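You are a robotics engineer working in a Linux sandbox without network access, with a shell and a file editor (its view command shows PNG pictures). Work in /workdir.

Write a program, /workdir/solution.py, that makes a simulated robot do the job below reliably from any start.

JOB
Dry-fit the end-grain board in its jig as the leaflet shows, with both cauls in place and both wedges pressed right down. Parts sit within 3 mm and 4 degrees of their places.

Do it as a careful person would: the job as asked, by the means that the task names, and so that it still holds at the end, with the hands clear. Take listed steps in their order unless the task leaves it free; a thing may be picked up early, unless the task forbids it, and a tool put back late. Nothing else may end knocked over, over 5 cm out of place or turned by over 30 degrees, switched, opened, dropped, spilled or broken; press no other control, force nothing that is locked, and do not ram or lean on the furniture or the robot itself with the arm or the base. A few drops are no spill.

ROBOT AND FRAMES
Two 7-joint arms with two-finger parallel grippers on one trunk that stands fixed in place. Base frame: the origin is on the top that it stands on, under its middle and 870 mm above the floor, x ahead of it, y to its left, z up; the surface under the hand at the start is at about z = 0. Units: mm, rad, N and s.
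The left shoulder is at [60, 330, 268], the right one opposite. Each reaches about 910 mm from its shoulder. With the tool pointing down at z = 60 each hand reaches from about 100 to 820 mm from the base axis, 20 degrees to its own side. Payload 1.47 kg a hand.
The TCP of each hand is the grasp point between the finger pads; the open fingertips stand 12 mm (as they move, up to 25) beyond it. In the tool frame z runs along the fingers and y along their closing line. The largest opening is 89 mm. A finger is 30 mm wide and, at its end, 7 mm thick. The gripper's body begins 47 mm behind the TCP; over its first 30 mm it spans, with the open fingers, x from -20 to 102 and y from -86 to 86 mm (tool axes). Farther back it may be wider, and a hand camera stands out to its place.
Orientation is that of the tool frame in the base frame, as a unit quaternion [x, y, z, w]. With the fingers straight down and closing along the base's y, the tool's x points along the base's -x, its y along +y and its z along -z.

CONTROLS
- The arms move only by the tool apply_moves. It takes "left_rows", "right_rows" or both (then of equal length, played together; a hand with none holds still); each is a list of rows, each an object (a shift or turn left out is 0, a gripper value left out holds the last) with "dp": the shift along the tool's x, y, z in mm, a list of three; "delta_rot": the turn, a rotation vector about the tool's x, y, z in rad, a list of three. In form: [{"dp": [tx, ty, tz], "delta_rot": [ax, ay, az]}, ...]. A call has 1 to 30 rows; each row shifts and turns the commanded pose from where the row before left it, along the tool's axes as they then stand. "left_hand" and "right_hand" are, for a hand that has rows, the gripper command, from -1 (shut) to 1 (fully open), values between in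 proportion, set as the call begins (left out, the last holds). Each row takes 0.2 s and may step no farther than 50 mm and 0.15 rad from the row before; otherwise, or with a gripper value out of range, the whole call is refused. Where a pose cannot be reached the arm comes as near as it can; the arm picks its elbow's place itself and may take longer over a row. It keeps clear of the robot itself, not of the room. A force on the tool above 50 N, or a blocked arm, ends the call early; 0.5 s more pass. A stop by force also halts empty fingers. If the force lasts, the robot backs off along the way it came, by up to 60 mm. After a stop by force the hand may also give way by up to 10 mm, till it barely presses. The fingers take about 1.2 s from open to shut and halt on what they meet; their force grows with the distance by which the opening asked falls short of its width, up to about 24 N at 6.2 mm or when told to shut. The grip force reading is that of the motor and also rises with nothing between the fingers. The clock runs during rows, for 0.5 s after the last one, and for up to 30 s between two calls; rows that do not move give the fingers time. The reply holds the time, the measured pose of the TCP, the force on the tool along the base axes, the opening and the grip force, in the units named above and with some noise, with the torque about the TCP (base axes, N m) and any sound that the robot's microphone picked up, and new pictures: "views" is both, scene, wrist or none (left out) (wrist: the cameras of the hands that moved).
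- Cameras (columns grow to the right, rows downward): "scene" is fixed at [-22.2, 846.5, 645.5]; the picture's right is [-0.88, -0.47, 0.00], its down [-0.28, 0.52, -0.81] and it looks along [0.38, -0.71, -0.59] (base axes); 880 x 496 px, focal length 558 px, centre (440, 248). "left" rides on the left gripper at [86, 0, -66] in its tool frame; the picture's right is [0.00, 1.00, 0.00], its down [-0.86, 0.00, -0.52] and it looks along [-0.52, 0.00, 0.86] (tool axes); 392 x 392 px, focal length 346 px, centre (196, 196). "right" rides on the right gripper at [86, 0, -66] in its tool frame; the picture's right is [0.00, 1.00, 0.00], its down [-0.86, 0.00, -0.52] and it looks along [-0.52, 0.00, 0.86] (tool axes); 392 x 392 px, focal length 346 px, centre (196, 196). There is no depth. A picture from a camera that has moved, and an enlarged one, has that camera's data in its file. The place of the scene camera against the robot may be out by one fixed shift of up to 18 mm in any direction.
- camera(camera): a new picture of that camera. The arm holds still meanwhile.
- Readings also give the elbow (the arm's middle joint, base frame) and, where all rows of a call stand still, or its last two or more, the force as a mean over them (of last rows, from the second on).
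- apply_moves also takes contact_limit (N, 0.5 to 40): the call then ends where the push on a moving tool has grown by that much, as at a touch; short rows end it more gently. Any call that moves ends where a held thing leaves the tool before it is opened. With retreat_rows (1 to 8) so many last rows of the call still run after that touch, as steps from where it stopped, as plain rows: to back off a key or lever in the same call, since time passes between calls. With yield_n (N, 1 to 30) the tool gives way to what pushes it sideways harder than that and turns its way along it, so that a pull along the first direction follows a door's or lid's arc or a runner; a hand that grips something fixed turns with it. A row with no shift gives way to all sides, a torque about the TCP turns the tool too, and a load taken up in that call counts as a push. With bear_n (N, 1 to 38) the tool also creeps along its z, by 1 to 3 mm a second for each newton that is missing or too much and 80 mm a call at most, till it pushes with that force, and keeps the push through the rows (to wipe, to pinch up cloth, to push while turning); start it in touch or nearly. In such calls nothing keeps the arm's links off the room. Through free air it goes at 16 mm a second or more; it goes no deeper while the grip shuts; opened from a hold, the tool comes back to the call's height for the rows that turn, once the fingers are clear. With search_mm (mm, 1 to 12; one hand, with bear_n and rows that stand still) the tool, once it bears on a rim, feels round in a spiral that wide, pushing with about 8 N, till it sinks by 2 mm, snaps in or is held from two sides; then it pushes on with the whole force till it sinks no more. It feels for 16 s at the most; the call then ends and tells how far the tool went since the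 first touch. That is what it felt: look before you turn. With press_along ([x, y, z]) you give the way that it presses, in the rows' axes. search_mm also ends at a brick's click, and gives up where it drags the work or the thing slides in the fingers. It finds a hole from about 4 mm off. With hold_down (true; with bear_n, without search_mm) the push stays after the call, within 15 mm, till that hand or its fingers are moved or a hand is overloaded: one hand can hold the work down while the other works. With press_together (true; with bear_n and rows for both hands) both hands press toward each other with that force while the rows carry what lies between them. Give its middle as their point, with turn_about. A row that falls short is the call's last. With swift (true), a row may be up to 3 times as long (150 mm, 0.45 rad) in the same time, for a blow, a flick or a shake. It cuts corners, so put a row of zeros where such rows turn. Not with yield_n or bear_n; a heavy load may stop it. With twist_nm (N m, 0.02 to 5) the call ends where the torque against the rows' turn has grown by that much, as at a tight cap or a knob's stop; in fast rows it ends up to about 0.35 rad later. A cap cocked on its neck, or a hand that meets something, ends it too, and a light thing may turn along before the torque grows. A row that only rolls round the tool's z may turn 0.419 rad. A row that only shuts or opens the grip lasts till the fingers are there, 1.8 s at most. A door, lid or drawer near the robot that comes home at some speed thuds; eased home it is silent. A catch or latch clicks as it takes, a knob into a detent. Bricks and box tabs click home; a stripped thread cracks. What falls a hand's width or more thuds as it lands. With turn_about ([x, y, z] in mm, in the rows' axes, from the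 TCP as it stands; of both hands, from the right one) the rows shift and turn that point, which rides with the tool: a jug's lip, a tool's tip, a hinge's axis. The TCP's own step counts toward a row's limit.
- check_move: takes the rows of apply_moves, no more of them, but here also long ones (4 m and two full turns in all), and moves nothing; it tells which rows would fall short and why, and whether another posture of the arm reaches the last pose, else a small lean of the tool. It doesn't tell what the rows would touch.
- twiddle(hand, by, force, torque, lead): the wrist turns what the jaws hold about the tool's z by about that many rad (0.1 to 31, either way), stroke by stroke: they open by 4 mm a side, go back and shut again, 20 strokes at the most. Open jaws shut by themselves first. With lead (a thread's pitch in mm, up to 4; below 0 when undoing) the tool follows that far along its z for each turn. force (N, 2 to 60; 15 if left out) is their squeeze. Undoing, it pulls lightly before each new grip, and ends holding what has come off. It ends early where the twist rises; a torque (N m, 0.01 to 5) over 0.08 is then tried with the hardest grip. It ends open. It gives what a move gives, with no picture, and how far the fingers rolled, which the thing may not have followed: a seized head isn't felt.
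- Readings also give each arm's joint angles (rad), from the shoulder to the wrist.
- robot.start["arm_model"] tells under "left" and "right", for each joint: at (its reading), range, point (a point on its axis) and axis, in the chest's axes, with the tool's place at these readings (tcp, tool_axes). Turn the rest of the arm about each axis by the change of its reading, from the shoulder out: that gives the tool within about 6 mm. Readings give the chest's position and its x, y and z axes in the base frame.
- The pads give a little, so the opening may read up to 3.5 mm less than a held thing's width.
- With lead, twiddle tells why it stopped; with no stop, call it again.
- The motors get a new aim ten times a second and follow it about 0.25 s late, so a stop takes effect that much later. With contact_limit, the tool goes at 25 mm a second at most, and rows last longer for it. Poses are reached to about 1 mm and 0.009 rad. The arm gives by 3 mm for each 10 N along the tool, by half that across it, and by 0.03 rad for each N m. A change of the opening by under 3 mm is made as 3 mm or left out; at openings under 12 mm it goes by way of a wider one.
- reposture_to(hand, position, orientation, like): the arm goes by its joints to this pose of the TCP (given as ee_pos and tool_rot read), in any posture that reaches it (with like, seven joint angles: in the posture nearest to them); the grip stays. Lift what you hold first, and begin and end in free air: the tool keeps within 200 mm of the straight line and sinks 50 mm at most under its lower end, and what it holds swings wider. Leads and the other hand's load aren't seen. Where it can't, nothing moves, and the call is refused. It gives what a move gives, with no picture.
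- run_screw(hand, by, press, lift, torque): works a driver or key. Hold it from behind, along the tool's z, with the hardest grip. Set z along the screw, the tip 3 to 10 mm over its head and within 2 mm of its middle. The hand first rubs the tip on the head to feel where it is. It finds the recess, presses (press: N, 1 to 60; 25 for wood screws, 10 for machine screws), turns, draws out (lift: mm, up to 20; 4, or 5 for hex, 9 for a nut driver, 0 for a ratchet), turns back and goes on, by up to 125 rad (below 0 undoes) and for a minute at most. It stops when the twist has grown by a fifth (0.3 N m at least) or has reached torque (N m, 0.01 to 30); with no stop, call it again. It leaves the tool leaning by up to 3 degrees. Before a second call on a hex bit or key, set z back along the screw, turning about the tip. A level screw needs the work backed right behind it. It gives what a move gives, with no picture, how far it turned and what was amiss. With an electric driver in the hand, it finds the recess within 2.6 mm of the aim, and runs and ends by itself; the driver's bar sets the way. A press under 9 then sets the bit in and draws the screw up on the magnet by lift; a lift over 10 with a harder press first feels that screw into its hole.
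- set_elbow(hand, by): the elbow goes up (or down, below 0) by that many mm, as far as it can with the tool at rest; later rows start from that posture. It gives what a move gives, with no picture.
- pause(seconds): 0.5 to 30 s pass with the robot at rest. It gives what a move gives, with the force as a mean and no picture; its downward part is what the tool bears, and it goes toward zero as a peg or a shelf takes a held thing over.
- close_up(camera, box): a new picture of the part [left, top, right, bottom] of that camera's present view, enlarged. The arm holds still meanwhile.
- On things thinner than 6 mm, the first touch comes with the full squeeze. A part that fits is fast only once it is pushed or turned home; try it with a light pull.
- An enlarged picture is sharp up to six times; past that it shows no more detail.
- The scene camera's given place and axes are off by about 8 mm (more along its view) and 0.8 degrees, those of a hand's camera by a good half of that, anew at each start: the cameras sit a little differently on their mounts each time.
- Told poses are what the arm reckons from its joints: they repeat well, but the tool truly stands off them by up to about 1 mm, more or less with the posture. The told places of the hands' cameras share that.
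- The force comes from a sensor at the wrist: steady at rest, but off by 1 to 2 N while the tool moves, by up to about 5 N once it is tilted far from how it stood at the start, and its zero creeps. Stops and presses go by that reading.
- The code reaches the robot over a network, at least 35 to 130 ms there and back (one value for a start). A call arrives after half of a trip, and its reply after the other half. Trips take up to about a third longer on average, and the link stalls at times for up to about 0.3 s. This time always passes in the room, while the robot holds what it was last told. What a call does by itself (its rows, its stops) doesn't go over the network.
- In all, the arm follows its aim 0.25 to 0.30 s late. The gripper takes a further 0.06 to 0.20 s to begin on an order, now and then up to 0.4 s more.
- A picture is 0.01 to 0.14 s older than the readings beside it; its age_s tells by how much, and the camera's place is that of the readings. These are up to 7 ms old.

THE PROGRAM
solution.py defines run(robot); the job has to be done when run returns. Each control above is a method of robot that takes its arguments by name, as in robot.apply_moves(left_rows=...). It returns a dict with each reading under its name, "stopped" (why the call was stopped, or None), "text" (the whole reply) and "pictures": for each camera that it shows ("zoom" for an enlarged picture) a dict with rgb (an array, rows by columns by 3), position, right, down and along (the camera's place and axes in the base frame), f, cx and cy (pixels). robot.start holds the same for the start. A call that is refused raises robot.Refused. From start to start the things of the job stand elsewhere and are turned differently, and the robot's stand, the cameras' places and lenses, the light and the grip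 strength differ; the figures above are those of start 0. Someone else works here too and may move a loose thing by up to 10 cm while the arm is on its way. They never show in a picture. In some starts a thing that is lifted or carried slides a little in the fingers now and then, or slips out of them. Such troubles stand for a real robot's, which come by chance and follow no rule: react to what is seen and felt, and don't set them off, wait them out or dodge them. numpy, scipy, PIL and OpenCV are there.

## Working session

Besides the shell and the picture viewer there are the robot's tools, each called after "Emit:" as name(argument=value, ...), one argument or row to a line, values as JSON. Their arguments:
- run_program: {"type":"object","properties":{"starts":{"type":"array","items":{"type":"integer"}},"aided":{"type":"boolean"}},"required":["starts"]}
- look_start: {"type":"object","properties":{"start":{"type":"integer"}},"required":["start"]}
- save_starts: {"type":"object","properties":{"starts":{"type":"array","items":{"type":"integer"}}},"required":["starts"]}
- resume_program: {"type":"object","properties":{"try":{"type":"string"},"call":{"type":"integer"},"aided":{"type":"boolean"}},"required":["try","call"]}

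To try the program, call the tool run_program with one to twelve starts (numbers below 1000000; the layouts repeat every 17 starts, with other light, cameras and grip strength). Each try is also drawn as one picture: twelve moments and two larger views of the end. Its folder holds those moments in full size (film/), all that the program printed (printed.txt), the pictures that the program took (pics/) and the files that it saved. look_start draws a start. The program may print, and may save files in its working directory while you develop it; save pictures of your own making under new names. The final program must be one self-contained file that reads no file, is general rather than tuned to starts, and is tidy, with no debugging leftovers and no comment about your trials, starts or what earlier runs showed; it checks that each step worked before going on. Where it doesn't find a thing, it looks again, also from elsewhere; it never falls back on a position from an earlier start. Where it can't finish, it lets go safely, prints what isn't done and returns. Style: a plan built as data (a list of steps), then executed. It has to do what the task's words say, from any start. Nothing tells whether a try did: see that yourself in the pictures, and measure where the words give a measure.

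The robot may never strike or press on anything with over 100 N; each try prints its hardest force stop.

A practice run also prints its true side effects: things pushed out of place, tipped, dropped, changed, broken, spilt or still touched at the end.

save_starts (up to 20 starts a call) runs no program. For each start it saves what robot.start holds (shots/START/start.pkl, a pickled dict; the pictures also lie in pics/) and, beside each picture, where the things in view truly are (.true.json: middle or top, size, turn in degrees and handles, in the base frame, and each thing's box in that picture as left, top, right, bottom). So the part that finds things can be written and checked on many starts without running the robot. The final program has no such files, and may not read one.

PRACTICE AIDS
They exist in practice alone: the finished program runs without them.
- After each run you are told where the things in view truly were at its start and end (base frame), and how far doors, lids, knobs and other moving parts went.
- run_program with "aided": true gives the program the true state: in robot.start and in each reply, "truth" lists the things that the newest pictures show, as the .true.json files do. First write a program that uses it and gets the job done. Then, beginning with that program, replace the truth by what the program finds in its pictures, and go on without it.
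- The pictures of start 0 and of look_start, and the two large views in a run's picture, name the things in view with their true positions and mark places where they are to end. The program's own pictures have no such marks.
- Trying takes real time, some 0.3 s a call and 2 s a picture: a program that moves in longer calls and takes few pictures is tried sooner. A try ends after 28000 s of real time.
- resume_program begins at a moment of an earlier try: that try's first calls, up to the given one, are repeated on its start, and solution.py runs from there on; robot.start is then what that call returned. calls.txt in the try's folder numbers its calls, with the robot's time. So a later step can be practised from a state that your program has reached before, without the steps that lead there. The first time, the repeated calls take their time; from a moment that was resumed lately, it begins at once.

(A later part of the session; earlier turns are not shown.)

```bash
cd /workdir && cat src/f_handling.py src/g_job.py
```

```text
# ---------------------------------------------------------------- carrying parts

def take(bench, move):
    """Look at a part from just above it, and grip it. Tells whether the move still stands."""
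    arm, part = bench.use(move.arm), move.part
    bench.travel(backed_off(move.pick, HOVER))
    view = arm.look().past(bench.solids(arm, part), part.solid)
    if part.upright:
        ground = place(part.pose)[2] - size_of(part.kind)[2] / 2
        seen = fit_upright([view], part, ground, (10, 7, 5, 3, 2))
    else:
        seen = fit_part([view], part.kind, part.pose, (6, 6, 1, 0.05, 0.05, 0.1), (7, 5, 3, 2))
    if seen.score < 0.45:
        raise Trouble(f"the {part.kind} is not where it was seen")
    change, part.pose = inverse(part.pose) @ seen.pose, seen.pose
    if norm(place(change)) > 6 or norm(rotation_vector(change)) > 0.2:
        return False
    arm.go(backed_off(move.pick, 30), opening=move.opening)
    arm.set_fingers(move.opening)
    if arm.feel(move.pick) and norm(place(arm.pose) - place(move.pick)) > 3:
        raise Trouble(f"something is in the way of the fingers at the {part.kind}")
    arm.set_fingers(0)
    if abs(arm.opening - move.width + 1.5) > 4:
        arm.set_fingers(move.opening)
        raise Trouble(f"the fingers missed the {part.kind}")
    bench.loose.remove(part)
    move.grip, bench.held = inverse(part.pose) @ arm.pose, move
    return True


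def holds(move):
    return move.arm.opening > move.width - 8


def check_hold(move):
    if not holds(move):
        raise Trouble(f"the {move.part.kind} slipped out of the fingers")


def look_in_hand(bench, move):
    """See how the part sits in the fingers by now. Tells whether that could be made out."""
    view, held = move.arm.look(), Part(move.part.kind, None, 0.0)
    for slide, swing in itertools.product((0, 9), (0, 0.25, -0.25)):
        if held.score < 0.7:
            rough = view.tool @ shift(z=slide) @ turn(y=swing) @ inverse(move.grip)
            seen = fit_part([view], held.kind, rough, (5, 0.5, 5, 0.01, 0.12, 0.01),
                            (10, 7, 5, 3, 2), view.tool)
            held = seen if seen.score > held.score + 0.1 else held
    if held.score < 0.3:
        return False
    move.grip = inverse(held.pose) @ view.tool
    bench.resight(view, [held.solid])
    return True


def carry(bench, move, station):
    move.arm.go(*bench.route(move.arm, move.arm.pose, station, move.load), step=32)


def lower(move, station, beyond):
    """Go straight down to a station, and a little beyond it unless the part touches down."""
    arm = move.arm
    arm.go(shift(z=arm.pose[2, 3] - station[2, 3]) @ station)
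    arm.feel(shift(z=-beyond) @ station, creep=beyond + 4)
    check_hold(move)


def bring_into_jig(bench, move, stations_of, beyond):
    """Carry the held part to its first station; gives its stations for the grip as it now is."""
    for _ in range(2):
        carry(bench, move, stations_of(move)[0])
        if not look_in_hand(bench, move):
            raise Trouble(f"the {move.part.kind} does not sit well in the fingers")
        stations = stations_of(move)
        lower(move, stations[0], beyond)
        if move.arm.pose[2, 3] < stations[0][2, 3] + 3.5:
            return stations
    raise Trouble(f"something is in the way of the {move.part.kind}")


def let_go(bench, move):
    """Open the fingers as far as there is room, and draw them off; gives the part's last pose."""
    arm, pose = move.arm, move.arm.pose @ inverse(move.grip)
    roomy = (play for play in (24, 12)
             if clearance(hand_solids(move.width + play), arm.pose, bench.obstacles(arm)) > 3)
    arm.set_fingers(move.width + next(roomy, RELEASE))
    bench.held = None
    arm.go(backed_off(arm.pose, 24), step=12)
    return pose


def put_aside(bench, move):
    carry(bench, move, move.goal @ move.grip)
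    look_in_hand(bench, move)
    lower(move, move.goal @ move.grip, beyond=12)
    part = righted(Part(move.part.kind, let_go(bench, move)))
    part.seen_near = True
    bench.loose.append(part)


def put_block(bench, move):
    entry, beside = bring_into_jig(bench, move, block_stations, beyond=4)
    slide = (place(beside) - place(entry)) / END_ROOM
    raised = shift(z=move.arm.pose[2, 3] + 1 - beside[2, 3])
    move.arm.feel(shift(*2 * slide) @ raised @ beside, force=4, creep=END_ROOM + 2)
    check_hold(move)
    let_go(bench, move)
    return beside @ inverse(move.grip)


def put_caul(bench, move):
    _, against = bring_into_jig(bench, move, caul_stations, beyond=0)
    move.arm.feel(shift(*-2 * jig_axis(move.arm.jig, against[:, 1])) @ against, force=9, creep=8)
    check_hold(move)
    let_go(bench, move)
    return move.goal


def put_wedge(bench, move):
    _, home = bring_into_jig(bench, move, wedge_stations, beyond=0)
    move.arm.feel(home, force=6, creep=16)
    check_hold(move)
    return let_go(bench, move)


# ---------------------------------------------------------------- getting parts home

def inspect(bench, step):
    """See from near by how a part sits in the jig."""
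    arm = bench.arm
    pose = arm.jig @ bench.fitted[step]
    above = shift(*place(pose)) @ shift(z=85)
    options = sorted((above @ pointing_down(bearing(pose[:, 0]) + i * QUARTER) for i in range(4)),
                     key=lambda option: abs(arm.roll(option) - arm.roll(arm.pose)))
    viewpoint = next(filter(bench.can_visit, options), None)
    if viewpoint is None:
        raise Trouble(f"there is no view of the {step.kind}")
    bench.travel(viewpoint)
    view = arm.look()
    bare = view.past(bench.solids(arm, step), moved(pose, SOLIDS[step.kind]))
    seen = fit_part([bare], step.kind, pose, (5, 5, 3 * (step.kind == "wedge"), 0, 0, 0.1), (8, 5, 3, 2))
    del bench.fitted[step]
    if seen.score < 0.3:
        raise Trouble(f"the {step.kind} is not in its place")
    bench.resight(view, [seen.solid])
    bench.fitted[step] = inverse(arm.jig) @ seen.pose


def offset_of(bench, step):
    """How far the sides of a part that face away from the fences stand from where they belong."""
    return moved(bench.fitted[step], SOLIDS[step.kind]).max(axis=0) - step.solid.max(axis=0)


def pushes(bench, step, direction, beyond):
    """Ways to push a part to its place with the fingers' edges, as (opening, start, goal)."""
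    arm, pose = bench.arm, bench.fitted[step]
    others, aside = bench.obstacles(arm, step), np.abs(direction[[1, 0, 2]])
    faces = ((moved(pose, SOLIDS[step.kind]) @ direction).min() - 4,
             (step.solid @ direction).min() + beyond)
    for inset, offset, way in itertools.product((34, 20), (0, 8, 14), (1, -1)):
        opening = np.clip(np.ptp(step.solid @ aside) - inset, 8, WIDE_OPEN)
        middle = place(pose) + offset * aside
        middle[2] = size_of(step.kind)[2] - 7 + finger_reach(opening)
        start, goal = (arm.jig @ shift(*middle + direction * (face - FINGER_EDGE - middle @ direction))
                       @ pointing_down(bearing(way * direction)) for face in faces)
        gaps = (clearance(hand_solids(opening), end, others) for end in (start, goal))
        if arm.strain(start) < 1 and min(gaps) > 0.9:
            yield opening, start, goal


def push(bench, step, direction, beyond):
    """Push a part along one of the jig's axes, to its place and a little beyond."""
    arm = bench.arm
    ways = sorted(pushes(bench, step, direction, beyond), key=lambda way: arm.strain(way[1]) // 0.1)
    for opening, start, goal in ways:
        if arm.reaches(start):
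            break
    else:
        raise Trouble(f"there is no room to push the {step.kind}")
    bench.travel(shift(z=14) @ start, opening)
    arm.set_fingers(opening)
    if arm.feel(start) and arm.pose[2, 3] > start[2, 3] + 3:
        inspect(bench, step)
        raise Trouble(f"the fingers did not get behind the {step.kind}")
    arm.feel(goal, force=8, creep=6.5)
    arm.go(shift(*arm.jig[:3, :3] @ direction * -3) @ arm.pose)
    bench.fitted[step] = shift(*-np.abs(direction) * offset_of(bench, step)) @ bench.fitted[step]


def settle_block(bench, step):
    """Push a block toward both fences until it is seen to be home."""
    for tolerance in (2.0, 2.4, 3.0):
        for axis in np.argsort(-offset_of(bench, step)[:2]):
            if offset_of(bench, step)[axis] > 2:
                push(bench, step, -np.eye(3)[axis], beyond=2.5)
        inspect(bench, step)
        if offset_of(bench, step)[:2].max() <= tolerance:
            return
    raise Trouble(f"the {step.kind} does not go home")


def settle_caul(bench, step):
    """Nudge a caul endways to the middle of the board's side, and push it up to the board."""
    along, outward = np.abs(step.pose[:3, :2].T).round()
    aim = 0.0
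    inspect(bench, step)
    for tolerance in (1.5, 1.8, 2.0, 2.3, 2.6):
        endways, gap = offset_of(bench, step) @ np.transpose([along, outward])
        if abs(endways) > tolerance:
            push(bench, step, -np.sign(endways) * along, beyond=-np.sign(endways) * aim)
            inspect(bench, step)
            aim = np.clip(aim - offset_of(bench, step) @ along, -3, 3)
        elif gap > tolerance:
            push(bench, step, -outward, beyond=2.5)
            inspect(bench, step)
        else:
            return
    raise Trouble("the caul does not go home")


def settle_wedge(bench, step):
    """Press a wedge with the shut fingers until its top is felt to be right down."""
    arm = bench.arm
    for _ in range(2):
        inspect(bench, step)
        if np.abs(offset_of(bench, step)[:2]).max() > 4:
            del bench.fitted[step]
            raise Trouble("the wedge has missed its slot")
        top = arm.jig @ step.pose @ shift(z=size_of("wedge")[2] / 2 + finger_reach(0))
        down = min((top @ pointing_down(heading) for heading in (0, math.pi)), key=arm.strain)
        above = shift(z=offset_of(bench, step)[2] + 12) @ down
        bench.travel(above, opening=0)
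        arm.set_fingers(0)
        if not arm.feel(shift(z=-4) @ down, creep=20):
            continue
        arm.play([{}] * 15, bear_n=WEDGE_FORCE)
        arm.go(above)
        if arm.feel(shift(z=-4) @ down, creep=20) and arm.pose[2, 3] < down[2, 3] + 2.8:
            return
    raise Trouble("the wedge does not go right down")


# ---------------------------------------------------------------- the job

@dataclass(eq=False)
class Step:
    """A part of the leaflet: its kind, and its middle and direction in the jig."""
    kind: str
    down: float
    across: float
    yaw: float = 0.0

    @property
    def pose(self):
        return shift(self.down, self.across, size_of(self.kind)[2] / 2) @ turn(z=self.yaw)

    @property
    def solid(self):
        return moved(self.pose, SOLIDS[self.kind])

    def __str__(self):
        return f"{self.kind} at {self.down} mm down and {self.across} mm across the jig"


PLAN = [
    Step("purpleheart", 18, 18),
    Step("walnut", 18, 90, QUARTER),
    Step("purpleheart", 18, 162),
    Step("walnut", 90, 18),
    Step("maple", 54, 72, QUARTER),
    Step("cherry", 108, 54),
    Step("padauk", 90, 90),
    Step("cherry", 72, 126),
    Step("maple", 126, 108, QUARTER),
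    Step("walnut", 90, 162),
    Step("purpleheart", 162, 18),
    Step("walnut", 162, 90, QUARTER),
    Step("purpleheart", 162, 162),
    Step("caul", 90, 188),
    Step("caul", 188, 90, QUARTER),
    Step("wedge", 90, 206),
    Step("wedge", 206, 90, -QUARTER),
]

# For each sort of part: the tool's stations in the jig, how it is put there, and how it is got home.
HANDLING = {"block": (block_stations, put_block, settle_block),
            "caul": (caul_stations, put_caul, settle_caul),
            "wedge": (wedge_stations, put_wedge, settle_wedge)}
ATTEMPTS = 12


def plan_rearrangement(bench, part):
    """A move that stands a part up on its mat, or turns it toward that, or clears a neighbour off."""
    arm = bench.use(bench.arm_for(place(part.pose)))
    views, grid = bench.views_of(bench.mat_of(arm), FAR), plan_grid(bench.mat_of(arm), 200, 2)
    handy = norm(grid - arm.shoulder[:2], axis=2) > 200
    neighbours = [other for other in bench.loose if other is not part and bench.sure_of(other)
                  and clearance([other.solid], np.eye(4), [part.solid]) < 20]
    for other in (part, *neighbours):
        for rest in rests(other.kind)[:1 if other.upright else None]:
            places = free_places(views, other, rest, grid, handy)
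            move = places and plan_move(bench, [other], lambda _, places=places: places, plain_stations)
            if move:
                return move
    return None


def adopt(bench, step, parts):
    """Count a part as put into the jig if it already stands there within a push of its place."""
    for part, like in itertools.product(parts, LIKENESSES[step.kind]):
        pose = inverse(bench.arm.jig) @ part.pose @ like
        leeway = (4, 4, 20) if step.kind == "wedge" else (30, 30, 4)
        if ((np.abs(place(pose) - place(step.pose)) < leeway).all()
                and norm(rotation_vector(inverse(step.pose) @ pose)) < 0.2):
            bench.loose.remove(part)
            bench.fitted[step] = pose
            return True
    return False


def fetch(bench, step, parts):
    """Bring one of these parts into the jig, or else make a move that prepares for it."""
    stations_of, put, _ = HANDLING.get(step.kind, HANDLING["block"])
    in_the_way = [part for part in parts
                  if clearance([part.solid], np.eye(4), bench.solids(bench.arm, part)) < 1.5]
    for group in filter(None, (in_the_way, [part for part in parts if part not in in_the_way])):
        if move := plan_move(bench, group, lambda arm: [arm.jig @ step.pose], stations_of):
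            if take(bench, move):
                pose = put(bench, move)
                bench.fitted[step] = inverse(move.arm.jig) @ pose
            return
        if move := plan_rearrangement(bench, group[bench.setbacks % len(group)]):
            if take(bench, move):
                put_aside(bench, move)
            return
    raise Trouble(f"there is no way to bring the {step.kind} to its place")


def empty_hand(bench):
    """Put what is still held back where it was taken."""
    if bench.held and holds(bench.held):
        bench.held.goal = bench.held.part.pose
        put_aside(bench, bench.held)
    bench.held = None


def do_step(bench, step):
    """Get one part home. After a mishap, look again at where it happened and go on from there."""
    *_, settle = HANDLING.get(step.kind, HANDLING["block"])
    bench.setbacks, mishap = 0, None
    for _ in range(ATTEMPTS):
        try:
            if mishap is not None:
                empty_hand(bench)
                bench.scan(mishap, NEAR)
                mishap = None
            if step not in bench.fitted:
                wanted = sum(other.kind == step.kind for other in PLAN if other not in bench.fitted)
                parts = bench.find(step.kind)[:wanted]
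                if not parts:
                    break
                if not adopt(bench, step, parts):
                    fetch(bench, step, parts)
            if step in bench.fitted:
                settle(bench, step)
                return
        except Trouble as trouble:
            print(f"Looking again: {trouble}")
            bench.setbacks, mishap = bench.setbacks + 1, place(bench.arm.pose)
    raise Trouble(f"the {step} could not be fitted")


def doubtful_steps(bench):
    """The steps whose parts a last look over the whole jig does not show in their places."""
    arm, views = bench.arm, bench.views_of(bench.middle, NEAR)
    doubtful = []
    for step in PLAN:
        pose = arm.jig @ step.pose
        bare = [view.past(bench.solids(arm, step), moved(arm.jig, step.solid)) for view in views]
        seen = fit_part(bare, step.kind, pose, (3, 3, 0, 0, 0, 0.05), (5, 3, 2))
        if seen.score < 0.3 or norm(place(seen.pose) - place(pose)) > 3:
            doubtful.append(step)
    return doubtful


def withdraw(bench):
    """Leave nothing in the hand, and take the arm clear of the work."""
    if bench.arm is None or bench.arm.jig is None:
        return
    try:
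        empty_hand(bench)
    except Trouble:
        with contextlib.suppress(Trouble):
            bench.arm.feel(shift(z=-bench.arm.pose[2, 3]) @ bench.arm.pose)
        let_go(bench, bench.held)
    bench.travel(bench.arm.rest)


def run(robot):
    bench, to_do = Bench(robot), list(PLAN)
    try:
        bench.survey()
        for review in (doubtful_steps, lambda _: []):
            while to_do:
                do_step(bench, to_do[0])
                to_do.pop(0)
            to_do = review(bench)
        print("The board is dry-fitted, with both cauls in place and both wedges down.")
    except Trouble as trouble:
        print(f"Stopped: {trouble}. Not done:", "; ".join(map(str, to_do)) or "the last look")
    with contextlib.suppress(Trouble):
        withdraw(bench)
```

```bash
cd /workdir && cat src/b_vision.py
```

```text
# ---------------------------------------------------------------- pictures

# Each surface as (log red/green, log green/blue, log brightness) against the jig's floor:
# its look in full light and its look in shade.
SHADES = {
    "purpleheart": ((0.25, -0.06, -0.7), (0.40, -0.05, -2.2)),
    "padauk": ((0.48, 0.10, -0.7), (0.74, 0.40, -2.3)),
    "maple": ((0.16, 0.25, -0.1), (0.18, 0.36, -1.5)),
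    "cherry": ((0.36, 0.26, -0.5), (0.42, 0.47, -2.1)),
    "walnut": ((0.24, 0.16, -0.8), (0.32, 0.37, -2.3)),
    "caul": ((0.21, 0.78, -0.3), (0.23, 0.8, -1.8)),
    "wedge": ((-0.27, 0.26, -0.4), (-0.35, 0.48, -2.0)),
    "rail": ((-0.07, -0.09, -0.5), (-0.22, -0.22, -1.8)),
    "floor": ((0.0, 0.0, 0.2), (-0.01, -0.01, -0.9)),
    "mat": ((-0.05, 0.08, -0.2), (-0.04, 0.10, -1.5)),
    "black": ((0.03, 0.0, -1.3), (0.03, 0.0, -2.5)),
}
SHADE_LIMITS = np.float32([(-0.35, -1, -4), (1, 0.8, 1)])
WIDE_OPEN = 88.8


def finger_reach(opening):
    """How far the fingertips stand beyond the TCP."""
    return float(np.interp(opening, (0, 18, 36, 48, 60, 75, 89),
                           (24.2, 25.1, 24.4, 23.2, 21.2, 17.3, 12.0)))


def finger_solids(opening):
    """The thin pad and the thicker back of each finger, in the tool's frame."""
    tip, half = finger_reach(opening), opening / 2
    finger = [box((-16, 16), (half, half + 7), (tip - 60, tip)),
              box((-16, 16), (half, half + 15), (tip - 60, tip - 8))]
    return finger + [solid * (1, -1, 1) for solid in finger]


def sample(image, pixels):
    """The image's values at these pixels, and 0 outside it."""
    pixels = pixels.astype(np.float32)
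    return cv2.remap(image, pixels[..., 0], pixels[..., 1], cv2.INTER_LINEAR)


def blurred(image, sigma):
    return cv2.GaussianBlur(image, (0, 0), sigma)


def inner(a, b):
    return np.einsum("...k,...k->...", a, b)


def camera_pose(picture):
    axes = np.column_stack([picture[name] for name in ("right", "down", "along")])
    return shift(*picture["position"]) @ turn(*Rotation.from_matrix(axes).as_rotvec())


class Lens:
    """What is known of a hand camera: its told mount, and how it differs from what is told."""

    def __init__(self, mount):
        self.mount = mount
        self.offset = np.eye(4)
        self.zoom = 1.0
        self.white = None


class View:
    """One picture of a hand camera."""

    def __init__(self, picture, lens, opening):
        self.lens, self.opening = lens, opening
        self.told = camera_pose(picture)
        self.tool = self.told @ inverse(lens.mount)
        self.focal = picture["f"]
        self.centre = np.array([picture["cx"], picture["cy"]]) - 0.5
        self.rgb = np.asarray(picture["rgb"], np.float32)
        red, green, blue = cv2.split(blurred(np.log(self.rgb + 4), 0.9))
        self.shade = cv2.merge([red - green, green - blue, (red + green + blue) / 3])

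    def project(self, points, pose=np.eye(4)):
        seen = moved(inverse(self.told @ self.lens.offset) @ pose, points)
        rays = seen[..., :2] / np.maximum(seen[..., 2:], 5.0)
        return rays * self.focal * self.lens.zoom + self.centre

    def scale(self, point):
        """Pixels to the millimetre at a point."""
        return self.focal / norm(point - place(self.told))

    def cover(self, solids, pose):
        mask = np.zeros(self.rgb.shape[:2], np.uint8)
        for solid in solids:
            corners = np.round(self.project(solid, pose)).astype(np.int32)
            cv2.fillConvexPoly(mask, cv2.convexHull(corners), 1)
        return mask

    @cached_property
    def clear(self):
        """1 where the picture shows something other than the hand's own fingers."""
        fingers = self.cover(finger_solids(self.opening), self.tool)
        fingers[[0, -1]] = fingers[:, [0, -1]] = 1
        return 1 - cv2.dilate(fingers, np.ones((7, 7), np.uint8)).astype(np.float32)

    @cached_property
    def belief(self):
        """For each surface, how likely each pixel is to show it."""
        shade = np.clip(self.shade - self.lens.white, *SHADE_LIMITS)
        noise = 0.02 + 0.022 * np.maximum(-shade[..., 2], 0)
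        weight = cv2.merge([1 / noise, 0.75 / noise, np.full_like(noise, 4)])
        likeness = {}
        for name, ends in SHADES.items():
            lit, dark = np.float32(ends)
            away, span = (shade - lit) * weight, (dark - lit) * weight
            miss = away - np.clip(inner(away, span) / inner(span, span), 0, 1)[..., None] * span
            likeness[name] = (1 + inner(miss, miss) / 4) ** -4
        total = sum(likeness.values()) + 1e-6
        belief = {name: value / total for name, value in likeness.items()}
        belief["maple"] *= 0.3 + 0.7 * self.grain()
        return belief

    def grain(self):
        """Near 1 on figured wood and near 0 on the bench, which has the colour of maple."""
        light = self.shade[..., 2]
        ripple = np.abs(blurred(light, 0.6) - blurred(light, 2.0))
        level = cv2.medianBlur(np.clip(ripple * 4000, 0, 255).astype(np.uint8), 9) / 4000
        return np.clip((level - 0.005) / 0.005, 0, 1).astype(np.float32)

    def past(self, others, solid=None):
        """This view without what other solids cover; given a solid, only those in front of it."""
        if solid is not None:
            across = separations([solid], others)[1][0]
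            front = across @ place(self.told) > (across @ solid.T).max(axis=1)
            others = np.asarray(others)[front]
        eye = inverse(self.told)
        hidden = self.cover([s for s in others if moved(eye, s)[:, 2].min() > 10], np.eye(4))
        view = copy.copy(self)
        view.belief, view.clear = self.belief, self.clear * (1 - hidden)
        return view

    def balance(self, mask):
        """Take these pixels as the camera's picture of the jig's floor."""
        self.lens.white = np.median(self.shade[mask], axis=0)
        self.__dict__.pop("belief", None)


# ---------------------------------------------------------------- fitting outlines

@dataclass
class Marks:
    """Points of a model's outline, and where a view shows an edge beside each of them."""
    view: View
    points: np.ndarray
    normals: np.ndarray
    pixels: np.ndarray
    weights: np.ndarray

    def misses(self, pose):
        return np.sum((self.view.project(self.points, pose) - self.pixels) * self.normals, axis=1)


def outline(view, solids, pose, per_edge):
    """Points on the outline that solids have in a view, with its outward directions."""
    corners = [view.project(solid, pose).astype(np.float32) for solid in solids]
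    rings = [cv2.convexHull(flat, returnPoints=False).ravel() for flat in corners]
    sides = [flat[np.roll(ring, -1)] - flat[ring] for flat, ring in zip(corners, rings)]
    outward = [side[:, ::-1] * (1, -1) / (norm(side, axis=1)[:, None] + 1e-6) for side in sides]
    steps = np.linspace(0.12, 0.88, per_edge)[:, None, None]
    points, normals = [], []
    for i, (solid, ring) in enumerate(zip(solids, rings)):
        long = norm(sides[i], axis=1) > 7
        spots = (solid[ring] * (1 - steps) + solid[np.roll(ring, -1)] * steps)[:, long].reshape(-1, 3)
        pixels = view.project(spots, pose)[:, None]
        bare = np.ones(len(spots), bool)
        for j in set(range(len(solids))) - {i}:
            bare &= np.sum((pixels - corners[j][rings[j]]) * outward[j], axis=2).max(axis=1) > 3
        points.append(spots[bare])
        normals.append(np.tile(outward[i][long], (per_edge, 1))[bare])
    return np.concatenate(points), np.concatenate(normals)


def eased(view, pose, points, normals):
    """Where points on the outline of a sharp-edged part come to lie as its edges are rounded."""
    to_camera = inverse(view.told) @ pose
    seen = moved(to_camera, points)
    outward = np.column_stack([normals, -inner(normals, seen[:, :2]) / seen[:, 2]]) @ to_camera[:3, :3]
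    outward /= norm(outward, axis=1, keepdims=True)
    return points - outward * EDGE_RADIUS * (np.abs(outward).sum(axis=1, keepdims=True) - 1)


def find_marks(view, solids, pose, surface, reach, per_edge=10):
    """Look up to `reach` mm to either side of an outline for the place where a surface ends."""
    points, normals = outline(view, solids, pose, per_edge)
    if surface in SOLIDS:
        points = eased(view, pose, points, normals)
    pixels = view.project(points, pose)
    if len(points):
        keep = sample(view.clear, pixels[None])[0] > 0.99
        points, normals, pixels = points[keep], normals[keep], pixels[keep]
    if not len(points):
        return Marks(view, points, normals, pixels, np.zeros(0))
    span = max(3, round(reach * view.scale(moved(pose, points.mean(axis=0)))))
    along = np.arange(-span - 4, span + 4.1, 0.5)
    lines = pixels[:, None] + along[:, None] * normals[:, None]
    step_filter = np.float32([[1] * 7 + [0] * 3 + [-1] * 7]) / 7
    step = cv2.filter2D(sample(view.belief[surface], lines), -1, step_filter)
    step = np.clip(step, 0, 0.5) * 2 * sample(view.clear, lines)
    change = norm(np.gradient(sample(view.shade, lines), axis=1) * (1, 0.8, 0.2), axis=2)
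    change = cv2.GaussianBlur(change, (5, 1), 1.0)
    merit = (step * change * np.exp(-0.5 * (along / span) ** 2))[:, 7:-7]
    rows, best = np.arange(len(points)), merit[:, 1:-1].argmax(axis=1) + 1
    before, peak, after = (merit[rows, best + k] for k in (-1, 0, 1))
    fraction = np.clip(0.5 * (after - before) / np.maximum(2 * peak - before - after, 1e-6), -1, 1)
    offset = along[best + 7] + 0.5 * fraction
    weights = np.minimum(2 * step[rows, best + 7], 1) * np.minimum(peak / 0.004, 1)
    return Marks(view, points, normals, pixels + offset[:, None] * normals, weights)


def adjust(views, solids, surface, pose_of, spread, reaches, per_edge=10):
    """The numbers, each about as large as its spread, that lay an outline on the edges seen."""
    spread = np.asarray(spread, float)
    guess = np.zeros(len(spread))
    for reach in reaches:
        pose = pose_of(guess * spread)
        found = [find_marks(view, solids, pose, surface, reach, per_edge) for view in views]
        trust = np.concatenate([marks.weights for marks in found])
        slack = np.concatenate([
            np.full(len(marks.weights), max(0.7, 0.25 * reach * marks.view.scale(place(pose))))
            for marks in found])

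        def misses(numbers):
            trial = pose_of(numbers * spread)
            return np.concatenate([marks.misses(trial) for marks in found])

        miss = misses(guess)
        slope = np.column_stack([(misses(guess + 0.01 * unit) - miss) / 0.01
                                 for unit in np.eye(len(guess))])
        change = np.zeros(len(guess))
        for _ in range(4):
            weight = trust / (slack ** 2 + (miss + slope @ change) ** 2) / 4
            weighted = slope.T * weight
            change = -np.linalg.solve(weighted @ slope + np.eye(len(guess)), weighted @ miss + guess)
        guess += change
    return pose_of(guess * spread)


def agreement(views, solids, surface, pose):
    """From 0 to 1: how well the views bear out the colour and the outline of solids at a pose."""
    edges, fills = [], []
    for view in views:
        marks = find_marks(view, solids, pose, surface, 3)
        inside = view.cover(solids, pose) * view.clear > 0
        if len(marks.weights) >= 12 and inside.any():
            slack = 1.0 + 0.5 * view.scale(place(pose))
            edges.append(np.mean(marks.weights * np.exp(-0.5 * (marks.misses(pose) / slack) ** 2)))
            fills.append(min(1.0, view.belief[surface][inside].mean() / 0.8))
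    return float(np.mean(edges) * np.mean(fills)) if edges else 0.0


def plan_grid(centre, radius, pitch):
    steps = np.arange(-radius, radius + 1, pitch)
    return np.dstack(np.meshgrid(centre[0] + steps, centre[1] + steps))


def plan_map(views, surface, grid, heights):
    """Seen from above: how likely each spot is to be filled by a surface at all these heights."""
    total, count = 0.0, 0.0
    for view in views:
        layers = [view.project(np.dstack([grid, np.full(grid.shape[:2], z)])) for z in heights]
        shown = np.min([sample(view.clear, pixels) for pixels in layers], axis=0)
        total += shown * np.min([sample(view.belief[surface], pixels) for pixels in layers], axis=0)
        count += shown
    return total / np.maximum(count, 1)


def stencil(solids, pose, pitch):
    """The footprint of solids on a grid that has the frame's origin at its middle."""
    flats = [moved(pose, solid)[:, :2] / pitch for solid in solids]
    half = int(np.abs(flats).max()) + 4
    mask = np.zeros((2 * half + 1, 2 * half + 1), np.float32)
    for flat in flats:
        cv2.fillConvexPoly(mask, cv2.convexHull(np.round(flat + half).astype(np.int32)), 1)
    return mask


def match(plan, mask):
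    """How much fuller a map is within a footprint than just around it, for each of its spots."""
    rim = cv2.dilate(mask, np.ones((7, 7), np.uint8)) - mask
    kernel = mask / mask.sum() - 0.7 * rim / rim.sum()
    return cv2.filter2D(plan, -1, kernel, borderType=cv2.BORDER_CONSTANT)


# ---------------------------------------------------------------- finding the jig

def find_jig(view):
    """The jig's pose as one view shows it, or None. This also sets the camera's white."""
    red_green, green_blue, light = cv2.split(view.shade)
    pale = (np.abs(red_green) < 0.14) & (np.abs(green_blue) < 0.25) & (light > np.median(light))
    if not pale.any():
        return None
    view.balance(pale & (light >= np.median(light[pale])))
    grid = plan_grid(place(view.told), 300, 3)
    plan = plan_map([view], "rail", grid, [JIG_FLOOR + 14])
    options = []
    for yaw in np.arange(0, math.tau, 0.06):
        turned = turn(z=yaw) @ inverse(shift(*JIG_MIDDLE))
        _, score, _, (column, row) = cv2.minMaxLoc(match(plan, stencil(JIG_RAILS, turned, 3)))
        options.append((score, shift(*grid[row, column], JIG_FLOOR) @ turned))
    score, rough = max(options, key=lambda option: option[0])
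    floor = view.cover([box((20, 190), (20, 190), (0, 0))], rough) * view.clear > 0
    if score < 0.4 or not floor.any():
        return None
    view.balance(floor)
    return adjust([view], JIG_RAILS, "rail", lambda d: rough @ shift(d[0], d[1]) @ turn(z=d[2]),
                  (10, 10, 0.05), (10, 6, 3))


def calibrate(views, rough):
    """Fit a camera's mount and focal length to its views of the jig; gives the jig's pose."""
    lens = views[0].lens

    def pose_of(d):
        lens.offset, lens.zoom = twist(d[:6]), 1 + d[6]
        return rough @ shift(*d[7:10]) @ turn(z=d[10])

    spread = (6, 6, 10, 0.01, 0.01, 0.01, 0.002, 10, 10, 0.3, 0.03)
    return adjust(views, JIG_RAILS, "rail", pose_of, spread, (14, 10, 6, 3, 2, 2), per_edge=16)


# ---------------------------------------------------------------- finding parts

@dataclass(eq=False)
class Part:
    kind: str
    pose: np.ndarray
    score: float = 1.0
    seen_near: bool = False

    @property
    def solid(self):
        return moved(self.pose, SOLIDS[self.kind])

    @property
    def upright(self):
        return tilt(self.pose) < 0.12


def size_of(kind):
    return np.ptp(SOLIDS[kind], axis=0)


def likenesses(kind):
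    """The turns that leave a part looking as it did."""
    corners = set(map(tuple, SOLIDS[kind].round(1)))
    return [t for t in SQUARE_TURNS if set(map(tuple, moved(t, SOLIDS[kind]).round(1))) == corners]


SQUARE_TURNS = [turn(*vector) for vector in Rotation.create_group("O").as_rotvec()]
LIKENESSES = {kind: likenesses(kind) for kind in SOLIDS}


def rests(kind):
    """The ways in which a part can lie on a level top: upright, on end, on its side and so on."""
    ways = [turn(), turn(y=QUARTER), turn(x=QUARTER), turn(x=-QUARTER), turn(x=math.pi)]
    length, width, _ = size_of(kind)
    return ways if kind == "wedge" else ways[:2 if length == width else 3]


def fit_part(views, kind, rough, spread, reaches, axes=np.eye(4)):
    """Fit a part near a rough pose. It shifts and turns about its middle, along these axes."""
    frame = shift(*place(rough)) @ attitude(axes)
    rest = inverse(frame) @ rough
    pose = adjust(views, [SOLIDS[kind]], kind, lambda d: frame @ twist(d) @ rest, spread, reaches)
    return Part(kind, pose, agreement(views, [SOLIDS[kind]], kind, pose))


def best_of(parts):
    return max(parts, key=lambda part: part.score)


def levelled(part, ground):
    """The pose of a part if it stands upright where it is, on a top of this height."""
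    x, y, _ = place(part.pose)
    return shift(x, y, ground + size_of(part.kind)[2] / 2) @ turn(z=bearing(part.pose[:, 0]))


def righted(part):
    """The same part, with the pose among its likenesses that has its top most nearly up."""
    poses = [part.pose @ like for like in LIKENESSES[part.kind]]
    return Part(part.kind, max(poses, key=lambda pose: round(pose[2, 2], 3)), part.score)


def fit_upright(views, part, ground, reaches):
    """Fit a part as standing upright on a top of this height; a wedge either way round."""
    poses = [levelled(part, ground) @ turn(z=yaw)
             for yaw in ((0, math.pi) if part.kind == "wedge" else (0,))]
    return best_of(fit_part(views, part.kind, pose, (10, 10, 0, 0, 0, 0.25), reaches) for pose in poses)


def rough_pose(views, kind, spot, rest, ground):
    """Where near a spot the footprint of a part that lies in a given way fits best."""
    grid = plan_grid(spot, size_of(kind)[0] / 2 + 40, 2)
    near = (norm(grid - spot[:2], axis=2) < 24).astype(np.uint8)
    height = np.ptp(moved(rest, SOLIDS[kind])[:, 2])
    plan = plan_map(views, kind, grid, (ground + height / 4, ground + height))
    options = []
    for yaw in np.arange(0, math.pi, math.pi / 36):
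        scores = match(plan, stencil([SOLIDS[kind]], turn(z=yaw) @ rest, 2))
        _, score, _, (column, row) = cv2.minMaxLoc(scores, near)
        options.append((score, shift(*grid[row, column], ground + height / 2) @ turn(z=yaw)))
    return max(options, key=lambda option: option[0])[1]


def identify(views, kind, spot, ground):
    """The part that best explains a patch of its colour at a spot, however it may lie there."""
    rough = rough_pose(views, kind, spot, turn(), ground)
    usual = fit_upright(views, Part(kind, rough), ground, (8, 6, 4, 3, 2))
    if usual.score > 0.88:
        return usual
    found = []
    for rest in rests(kind):
        rough = rough_pose(views, kind, spot, rest, ground)
        for yaw, rise in itertools.product(range(4 if kind == "wedge" else 1), (0, 22)):
            found.append(fit_part(views, kind, rough @ shift(z=rise) @ turn(z=yaw * QUARTER) @ rest,
                                  (10, 10, 14, 0.3, 0.3, 0.3), (10, 8, 6, 4, 3, 2)))
    other = righted(best_of(found))
    slight = tilt(other.pose) < 0.25 and abs(other.pose[2, 3] - usual.pose[2, 3]) < 6
    return usual if usual.score > other.score - (0.25 if slight else 0.1) else other


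def find_parts(views, kind, centre, radius, ground_at, known=()):
    """All parts of a kind that the views show around a centre, apart from the known solids."""
    grid = plan_grid(centre, radius, 2)
    plan = plan_map(views, kind, grid, [MAT_TOP + 22])

    def wipe(solid):
        corners = np.round((solid[:, :2] - grid[0, 0]) / 2).astype(np.int32)
        cv2.fillConvexPoly(plan, cv2.convexHull(corners), 0)
        cv2.polylines(plan, [cv2.convexHull(corners)], True, 0, 5)

    for solid in known:
        wipe(solid)
    masks = [stencil([SOLIDS[kind]], turn(z=yaw), 2) for yaw in np.arange(0, math.pi, math.pi / 18)]
    parts = []
    for _ in range(8):
        scores = np.max([match(plan, mask) for mask in masks], axis=0)
        _, score, _, (column, row) = cv2.minMaxLoc(scores)
        if score < 0.25:
            break
        spot = grid[row, column]
        part = identify(views, kind, spot, ground_at(spot))
        fresh = all(norm(place(part.pose) - solid.mean(axis=0)) > 14
                    for solid in [*known, *(other.solid for other in parts)])
        if part.score > 0.45 and fresh:
            parts.append(part)
        wipe(part.solid)
        wipe(moved(shift(*spot), brick(16, 16, 0)))
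    return parts


def free_places(views, part, rest, grid, allowed):
    """Poses in which a part could lie in a given way on a mat, with the most room around it."""
    spots = np.dstack([grid, np.full(grid.shape[:2], MAT_TOP)])
    bare = [sample(np.maximum(view.belief["mat"], view.cover([part.solid], np.eye(4))),
                   view.project(spots)) for view in views]
    free = cv2.medianBlur((np.mean(bare, axis=0) > 0.5).astype(np.uint8), 3)
    distances = cv2.distanceTransform(free, cv2.DIST_L2, 3) * 2
    options = []
    for yaw in np.arange(0, math.tau if part.kind == "wedge" else math.pi, math.pi / 6):
        lying = turn(z=yaw) @ rest
        footprint = stencil([SOLIDS[part.kind]], lying, 2).astype(np.uint8)
        rooms = cv2.erode(distances, footprint, borderValue=0) * allowed
        height = MAT_TOP - moved(lying, SOLIDS[part.kind])[:, 2].min()
        for _ in range(2):
            _, room, _, (column, row) = cv2.minMaxLoc(rooms)
            options.append((room, shift(*grid[row, column], height) @ lying))
            cv2.circle(rooms, (column, row), 30, 0, -1)
    enough = np.clip(0.6 * max(room for room, _ in options), 2, 20)
    return [pose for room, pose in options if room >= enough]
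```

```bash
cd /workdir && cat dev/debug.py dev/resume.sh dev/tr.sh dev/replay.py dev/t6.py dev/ed.py; ls dev runs | head -120
```

```text
# ================= development logging (never part of the final file)
import pickle as _pk, time as _tm, sys as _sys, traceback as _tb
np.set_printoptions(suppress=True, linewidth=200, precision=1)
import builtins as _bi
_F=open('trace.txt','w')
def print(*a,**k):
    _bi.print(*a,file=_F,flush=True)
    if not str(a[0]).startswith((' ','STEP')): _bi.print(*[str(x)[:150] for x in a])
_S = dict(truth=[], t=0, n=0, log=[], arms=None)
def _tpose(t):
    k=[k for k in SOLIDS if k in t['name']]
    return k[0] if k else None
def _near(kind, p):
    c=[t for t in _S['truth'] if _tpose(t)==kind]
    return min(c,key=lambda t:norm(np.array(t['centre'])-p)) if c else None
def _ps(p): return f"{p.kind[:4]} {place(p.pose)} y{math.degrees(bearing(p.pose[:,0])):.1f} t{math.degrees(tilt(p.pose)):.0f} s{p.score:.2f}"
def _ts(p):
    t=_near(p.kind,place(p.pose))
    return f" | true {t['centre']} y{t['yaw']} t{t['tilt']} err {place(p.pose)-t['centre']}" if t else ''
class _Spy:
    def __init__(s,r): s.r=r; s.start=r.start; s.Refused=r.Refused; _S['truth']=r.start.get('truth',[])
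    def __getattr__(s,name):
        f=getattr(s.r,name)
        def call(**kw):
            _S['n']+=1
            try: rep=f(**kw)
            except s.r.Refused as e:
                print('   REFUSED',name,str(e)[:200]); raise
            if rep.get('truth'): _S['truth']=rep['truth']
            if name=='apply_moves':
                h='left' if 'left_rows' in kw else 'right'; _S['t']=rep['t']
                who=[fr.name for fr in _tb.extract_stack()[-5:-2]]
                print(f"   .{_S['n']} t{rep['t']:.0f} {'/'.join(w for w in who if w!='w')} {h[0]} n{len(kw[h+'_rows'])} {np.array(rep[h+'_ee_pos'])} F{np.array(rep[h+'_force'])} w{rep[h+'_grip_width']} g{rep[h+'_grip_force']} j{np.array(rep[h+'_joint angles'])}",(rep['stopped'] or '').split('; the comm')[0].replace('the force on the tool changed by as much as was asked','TOUCH').replace('stopped in ','')[:150],{k:v for k,v in rep.items() if not k.startswith(('left','right','chest','stopped','head')) and k not in('t','text','stopped','pictures','truth')} or '')
                _tx=[l for l in rep['text'].split('\n') if not l.startswith(('t:','left_','right_','chest','head','left joints allow','right joints allow','stopped'))]
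                if _tx: print('     TEXT',_tx)
            elif name=='set_elbow':
                h=kw['hand']; print(f"   .{_S['n']} t{rep['t']:.0f} ELBOW {np.array(rep[h+'_ee_pos'])} j{np.array(rep[h+'_joint angles'])} {rep[h+'_elbow']}",[l for l in rep['text'].split('\n') if not l.startswith(('t:','left_','right_','chest','head','left joints allow','right joints allow'))])
            elif name=='check_move':
                if 'short' in rep['text']: print(f"   .{_S['n']} check",rep['text'][:150])
            elif name=='camera':
                _S['log'].append((_S['n'],kw['camera'],{k:v for k,v in rep['pictures'][kw['camera']].items() if k!='rgb'},rep.get('truth')))
            return rep
        return call
def _wrap(name,after=None,before=None,owner=None):
    f=getattr(owner,name) if owner else globals()[name]
    def w(*a,**k):
        if before: before(*a,**k)
        t0=_tm.process_time(); r=f(*a,**k); _S['dt']=_tm.process_time()-t0
        if after: after(r,*a,**k)
        return r
    setattr(owner,name,w) if owner else globals().__setitem__(name,w)
def _fit(r,*a,**k):
    who=_sys._getframe(2).f_code.co_name
    if who not in('<genexpr>','identify','<listcomp>'): print(f"  @{_S['n']} {who}: {_ps(r)}{_ts(r)}")
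_wrap('fit_part',_fit); _wrap('fit_upright',_fit)
def _scan(r,b,spot,d):
    print(f"  @{_S['n']} scan {np.array(spot)} {d} cpu {_S['dt']:.1f}")
    for p in b.loose:
        if np.abs(place(p.pose)[:2]-spot[:2]).max()<d/2+40: print('     ',_ps(p)+_ts(p))
_wrap('scan',_scan,owner=Bench)
_wrap('resight',lambda r,b,*a:print('  jig',place(b.arm.jig)),owner=Bench)
_wrap('sight_jig',lambda r,b,a:print('  jig',place(a.jig),round(math.degrees(bearing(a.jig[:,0])),2),place(a.lens.offset)),owner=Bench)
_wrap('plan_move',lambda m,*a:print(f"  plan cpu {_S['dt']:.1f}",m and f"{m.arm.name} {_ps(m.part)} grip {place(m.grip)} w{m.width:.0f}/{m.opening:.0f} pick {np.degrees(tool_angles(m.pick))} put {place(m.goal)} {np.degrees(tool_angles(m.goal@m.grip))}"))
def _step(b,s):
    print(f"STEP {PLAN.index(s)} {s.kind} call {_S['n']} t{_S['t']:.0f}")
    _S['states'][_S['n']]=dict(step=PLAN.index(s),arm=b.arm.name,arms=[(a.name,a.jig,dict(a.lens.__dict__)) for a in b.arms],loose=[(p.kind,p.pose,p.score,p.seen_near) for p in b.loose],fitted=[(PLAN.index(k),v) for k,v in b.fitted.items()])
_S['states']={}
_wrap('do_step',before=_step)
_run=run
def run(robot):
    try: _run(_Spy(robot))
    finally:
        print('END t',_S['t'],'calls',_S['n'])
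        _pk.dump((_S['log'],_S['states']),open('log.pkl','wb'))
#!/bin/bash
# resume.sh RUN STEP [LASTSTEP] -> builds solution.py that continues RUN at the beginning of STEP; prints the call number
cd /workdir; ./build.sh debug
python3 - "$@" <<'P'
import sys,pickle
run,step=sys.argv[1],int(sys.argv[2]); last=int(sys.argv[3]) if len(sys.argv)>3 else 99
log,st=pickle.load(open(f'runs/{run}/log.pkl','rb')); n=min(k for k,v in st.items() if v['step']==step)
open('solution.py','a').write(f"\n_R=_pk.loads({pickle.dumps(st[n])!r}); _S['n']={n}; _LAST={last}\n"+open('dev/resume.py').read())
print('resume',run,'call',n)
P
#!/bin/bash
# tr.sh RUN STEP [all]
f=/workdir/runs/$1/trace.txt
if [ -n "$3" ]; then P='^xxxx'; else P='travel/go|let_go/go|take/go|push/go|  jig |set_fingers.*g0\.|lower/go|ELBOW'; fi
awk -v s="$2" '/^STEP/{on=($2==s)} on' $f | grep -Ev "$P" | sed -E 's/j\[[^]]*\]//; s/  +/ /g; s/\[ /[/g; s/ \]/]/g; s/[a-z_]+\/([a-z_]+\/[a-z_]+)/\1/' | cut -c1-175
import sys,pickle,glob,re,time; sys.path.insert(0,'dev')
import sol
from sol import *
from PIL import Image
cv2.setNumThreads(1)
np.set_printoptions(suppress=True,linewidth=200,precision=2)
def tparts(T):
    out=[]
    for t in T or []:
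        k=[k for k in SOLIDS if k in t['name']]
        if k: p=Part(k[0],shift(*t['centre'])@turn(z=math.radians(t['yaw']-(90 if k[0]=='wedge' else 0)))); p.tilt=t['tilt']; out.append(p)
    return out
class Run:
    def __init__(s,d):
        s.d=d; log,s.states=pickle.load(open(d+'/log.pkl','rb')); s.pics={x[0]:x for x in log}
        st=s.states[min(s.states)]; s.lens={}; s.jig={}
        for n,j,L in st['arms']: s.lens[n]=Lens(None); s.lens[n].__dict__.update(L); s.jig[n]=j
        import os
        s.files=dict(zip(sorted(s.pics),sorted([f for f in glob.glob(d+'/pics/*.png') if '/000_' not in f],key=lambda f:int(os.path.basename(f).split('_')[0]))))
        s.txt=open(d+('/trace.txt' if os.path.exists(d+'/trace.txt') else '/printed.txt')).read()
        s.w={int(a):float(b) for a,b in re.findall(r'   \.(\d+) .*? w(-?[\d.]+) g',s.txt)}
    def view(s,n):
        _,cam,meta,T=s.pics[n]; w=s.w[max(k for k in s.w if k<n)]
        v=View(dict(meta,rgb=np.array(Image.open(s.files[n]).convert('RGB'))),s.lens[cam],w); v.truth=tparts(T); v.cam=cam
        return v
    def calls(s,who): return [(int(n),[k for k in SOLIDS if k.startswith(kk)][0]) for n,kk in re.findall(r'@(\d+) '+who+r': (\w+)',s.txt)]
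from replay import *
ims=[]
for d,n,kind in (('runs/014_start8',302,'walnut'),('runs/014_start9',None,'cherry')):
    R=Run(d); n=n or [int(x) for x in re.findall(r'@(\d+) scan',R.txt) if 250<int(x)<290][0]
    views=[R.view(k) for k in sorted(R.pics) if k<=n][-3:]
    c=np.array(re.search(rf'@{n} scan \[(.*?)\]',R.txt).group(1).split(),float)
    pm=plan_map(views,kind,plan_grid(c,145,2),[31])
    ims.append(np.hstack([v.rgb.astype(np.uint8) for v in views]+[cv2.resize(np.dstack([(pm*255).astype(np.uint8)]*3),(392,392))]))
Image.fromarray(np.vstack(ims)).resize((1176,588)).save('/tmp/m6.png')
def sub(path,old,new):
    s=open(path).read(); assert s.count(old)==1,(s.count(old),old); open(path,'w').write(s.replace(old,new))
def between(path,a,b,new):
    s=open(path).read(); i=s.index(a); j=s.index(b,i+1) if b else len(s); open(path,'w').write(s[:i]+new+s[j:])
dev:
S.pkl
ba.pkl
ba.py
base.py
col.pkl
col.py
collect.py
debug.py
draw.py
ed.py
mont.py
ortho.py
replay.py
resume.py
resume.sh
sol.py
t1.py
t2.py
t3.py
t4.py
t5.py
t6.py
t_close.py
t_col.py
t_vis.py
tr.sh

runs:
002_start13
003_start2
004_start2
005_start2
006_start2
007_start0
007_start15
008_start1
008_start10
008_start11
008_start12
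008_start14
008_start3
008_start4
008_start5
008_start6
008_start7
008_start8
008_start9
009_start0
009_start1
009_start2
009_start3
009_start4
009_start5
010_start0
010_start1
010_start3
010_start4
011_start4
012_start4
013_start0
013_start3
013_start4
014_start1
014_start10
014_start11
014_start13
014_start15
014_start16
014_start2
014_start5
014_start6
014_start7
014_start8
014_start9
```

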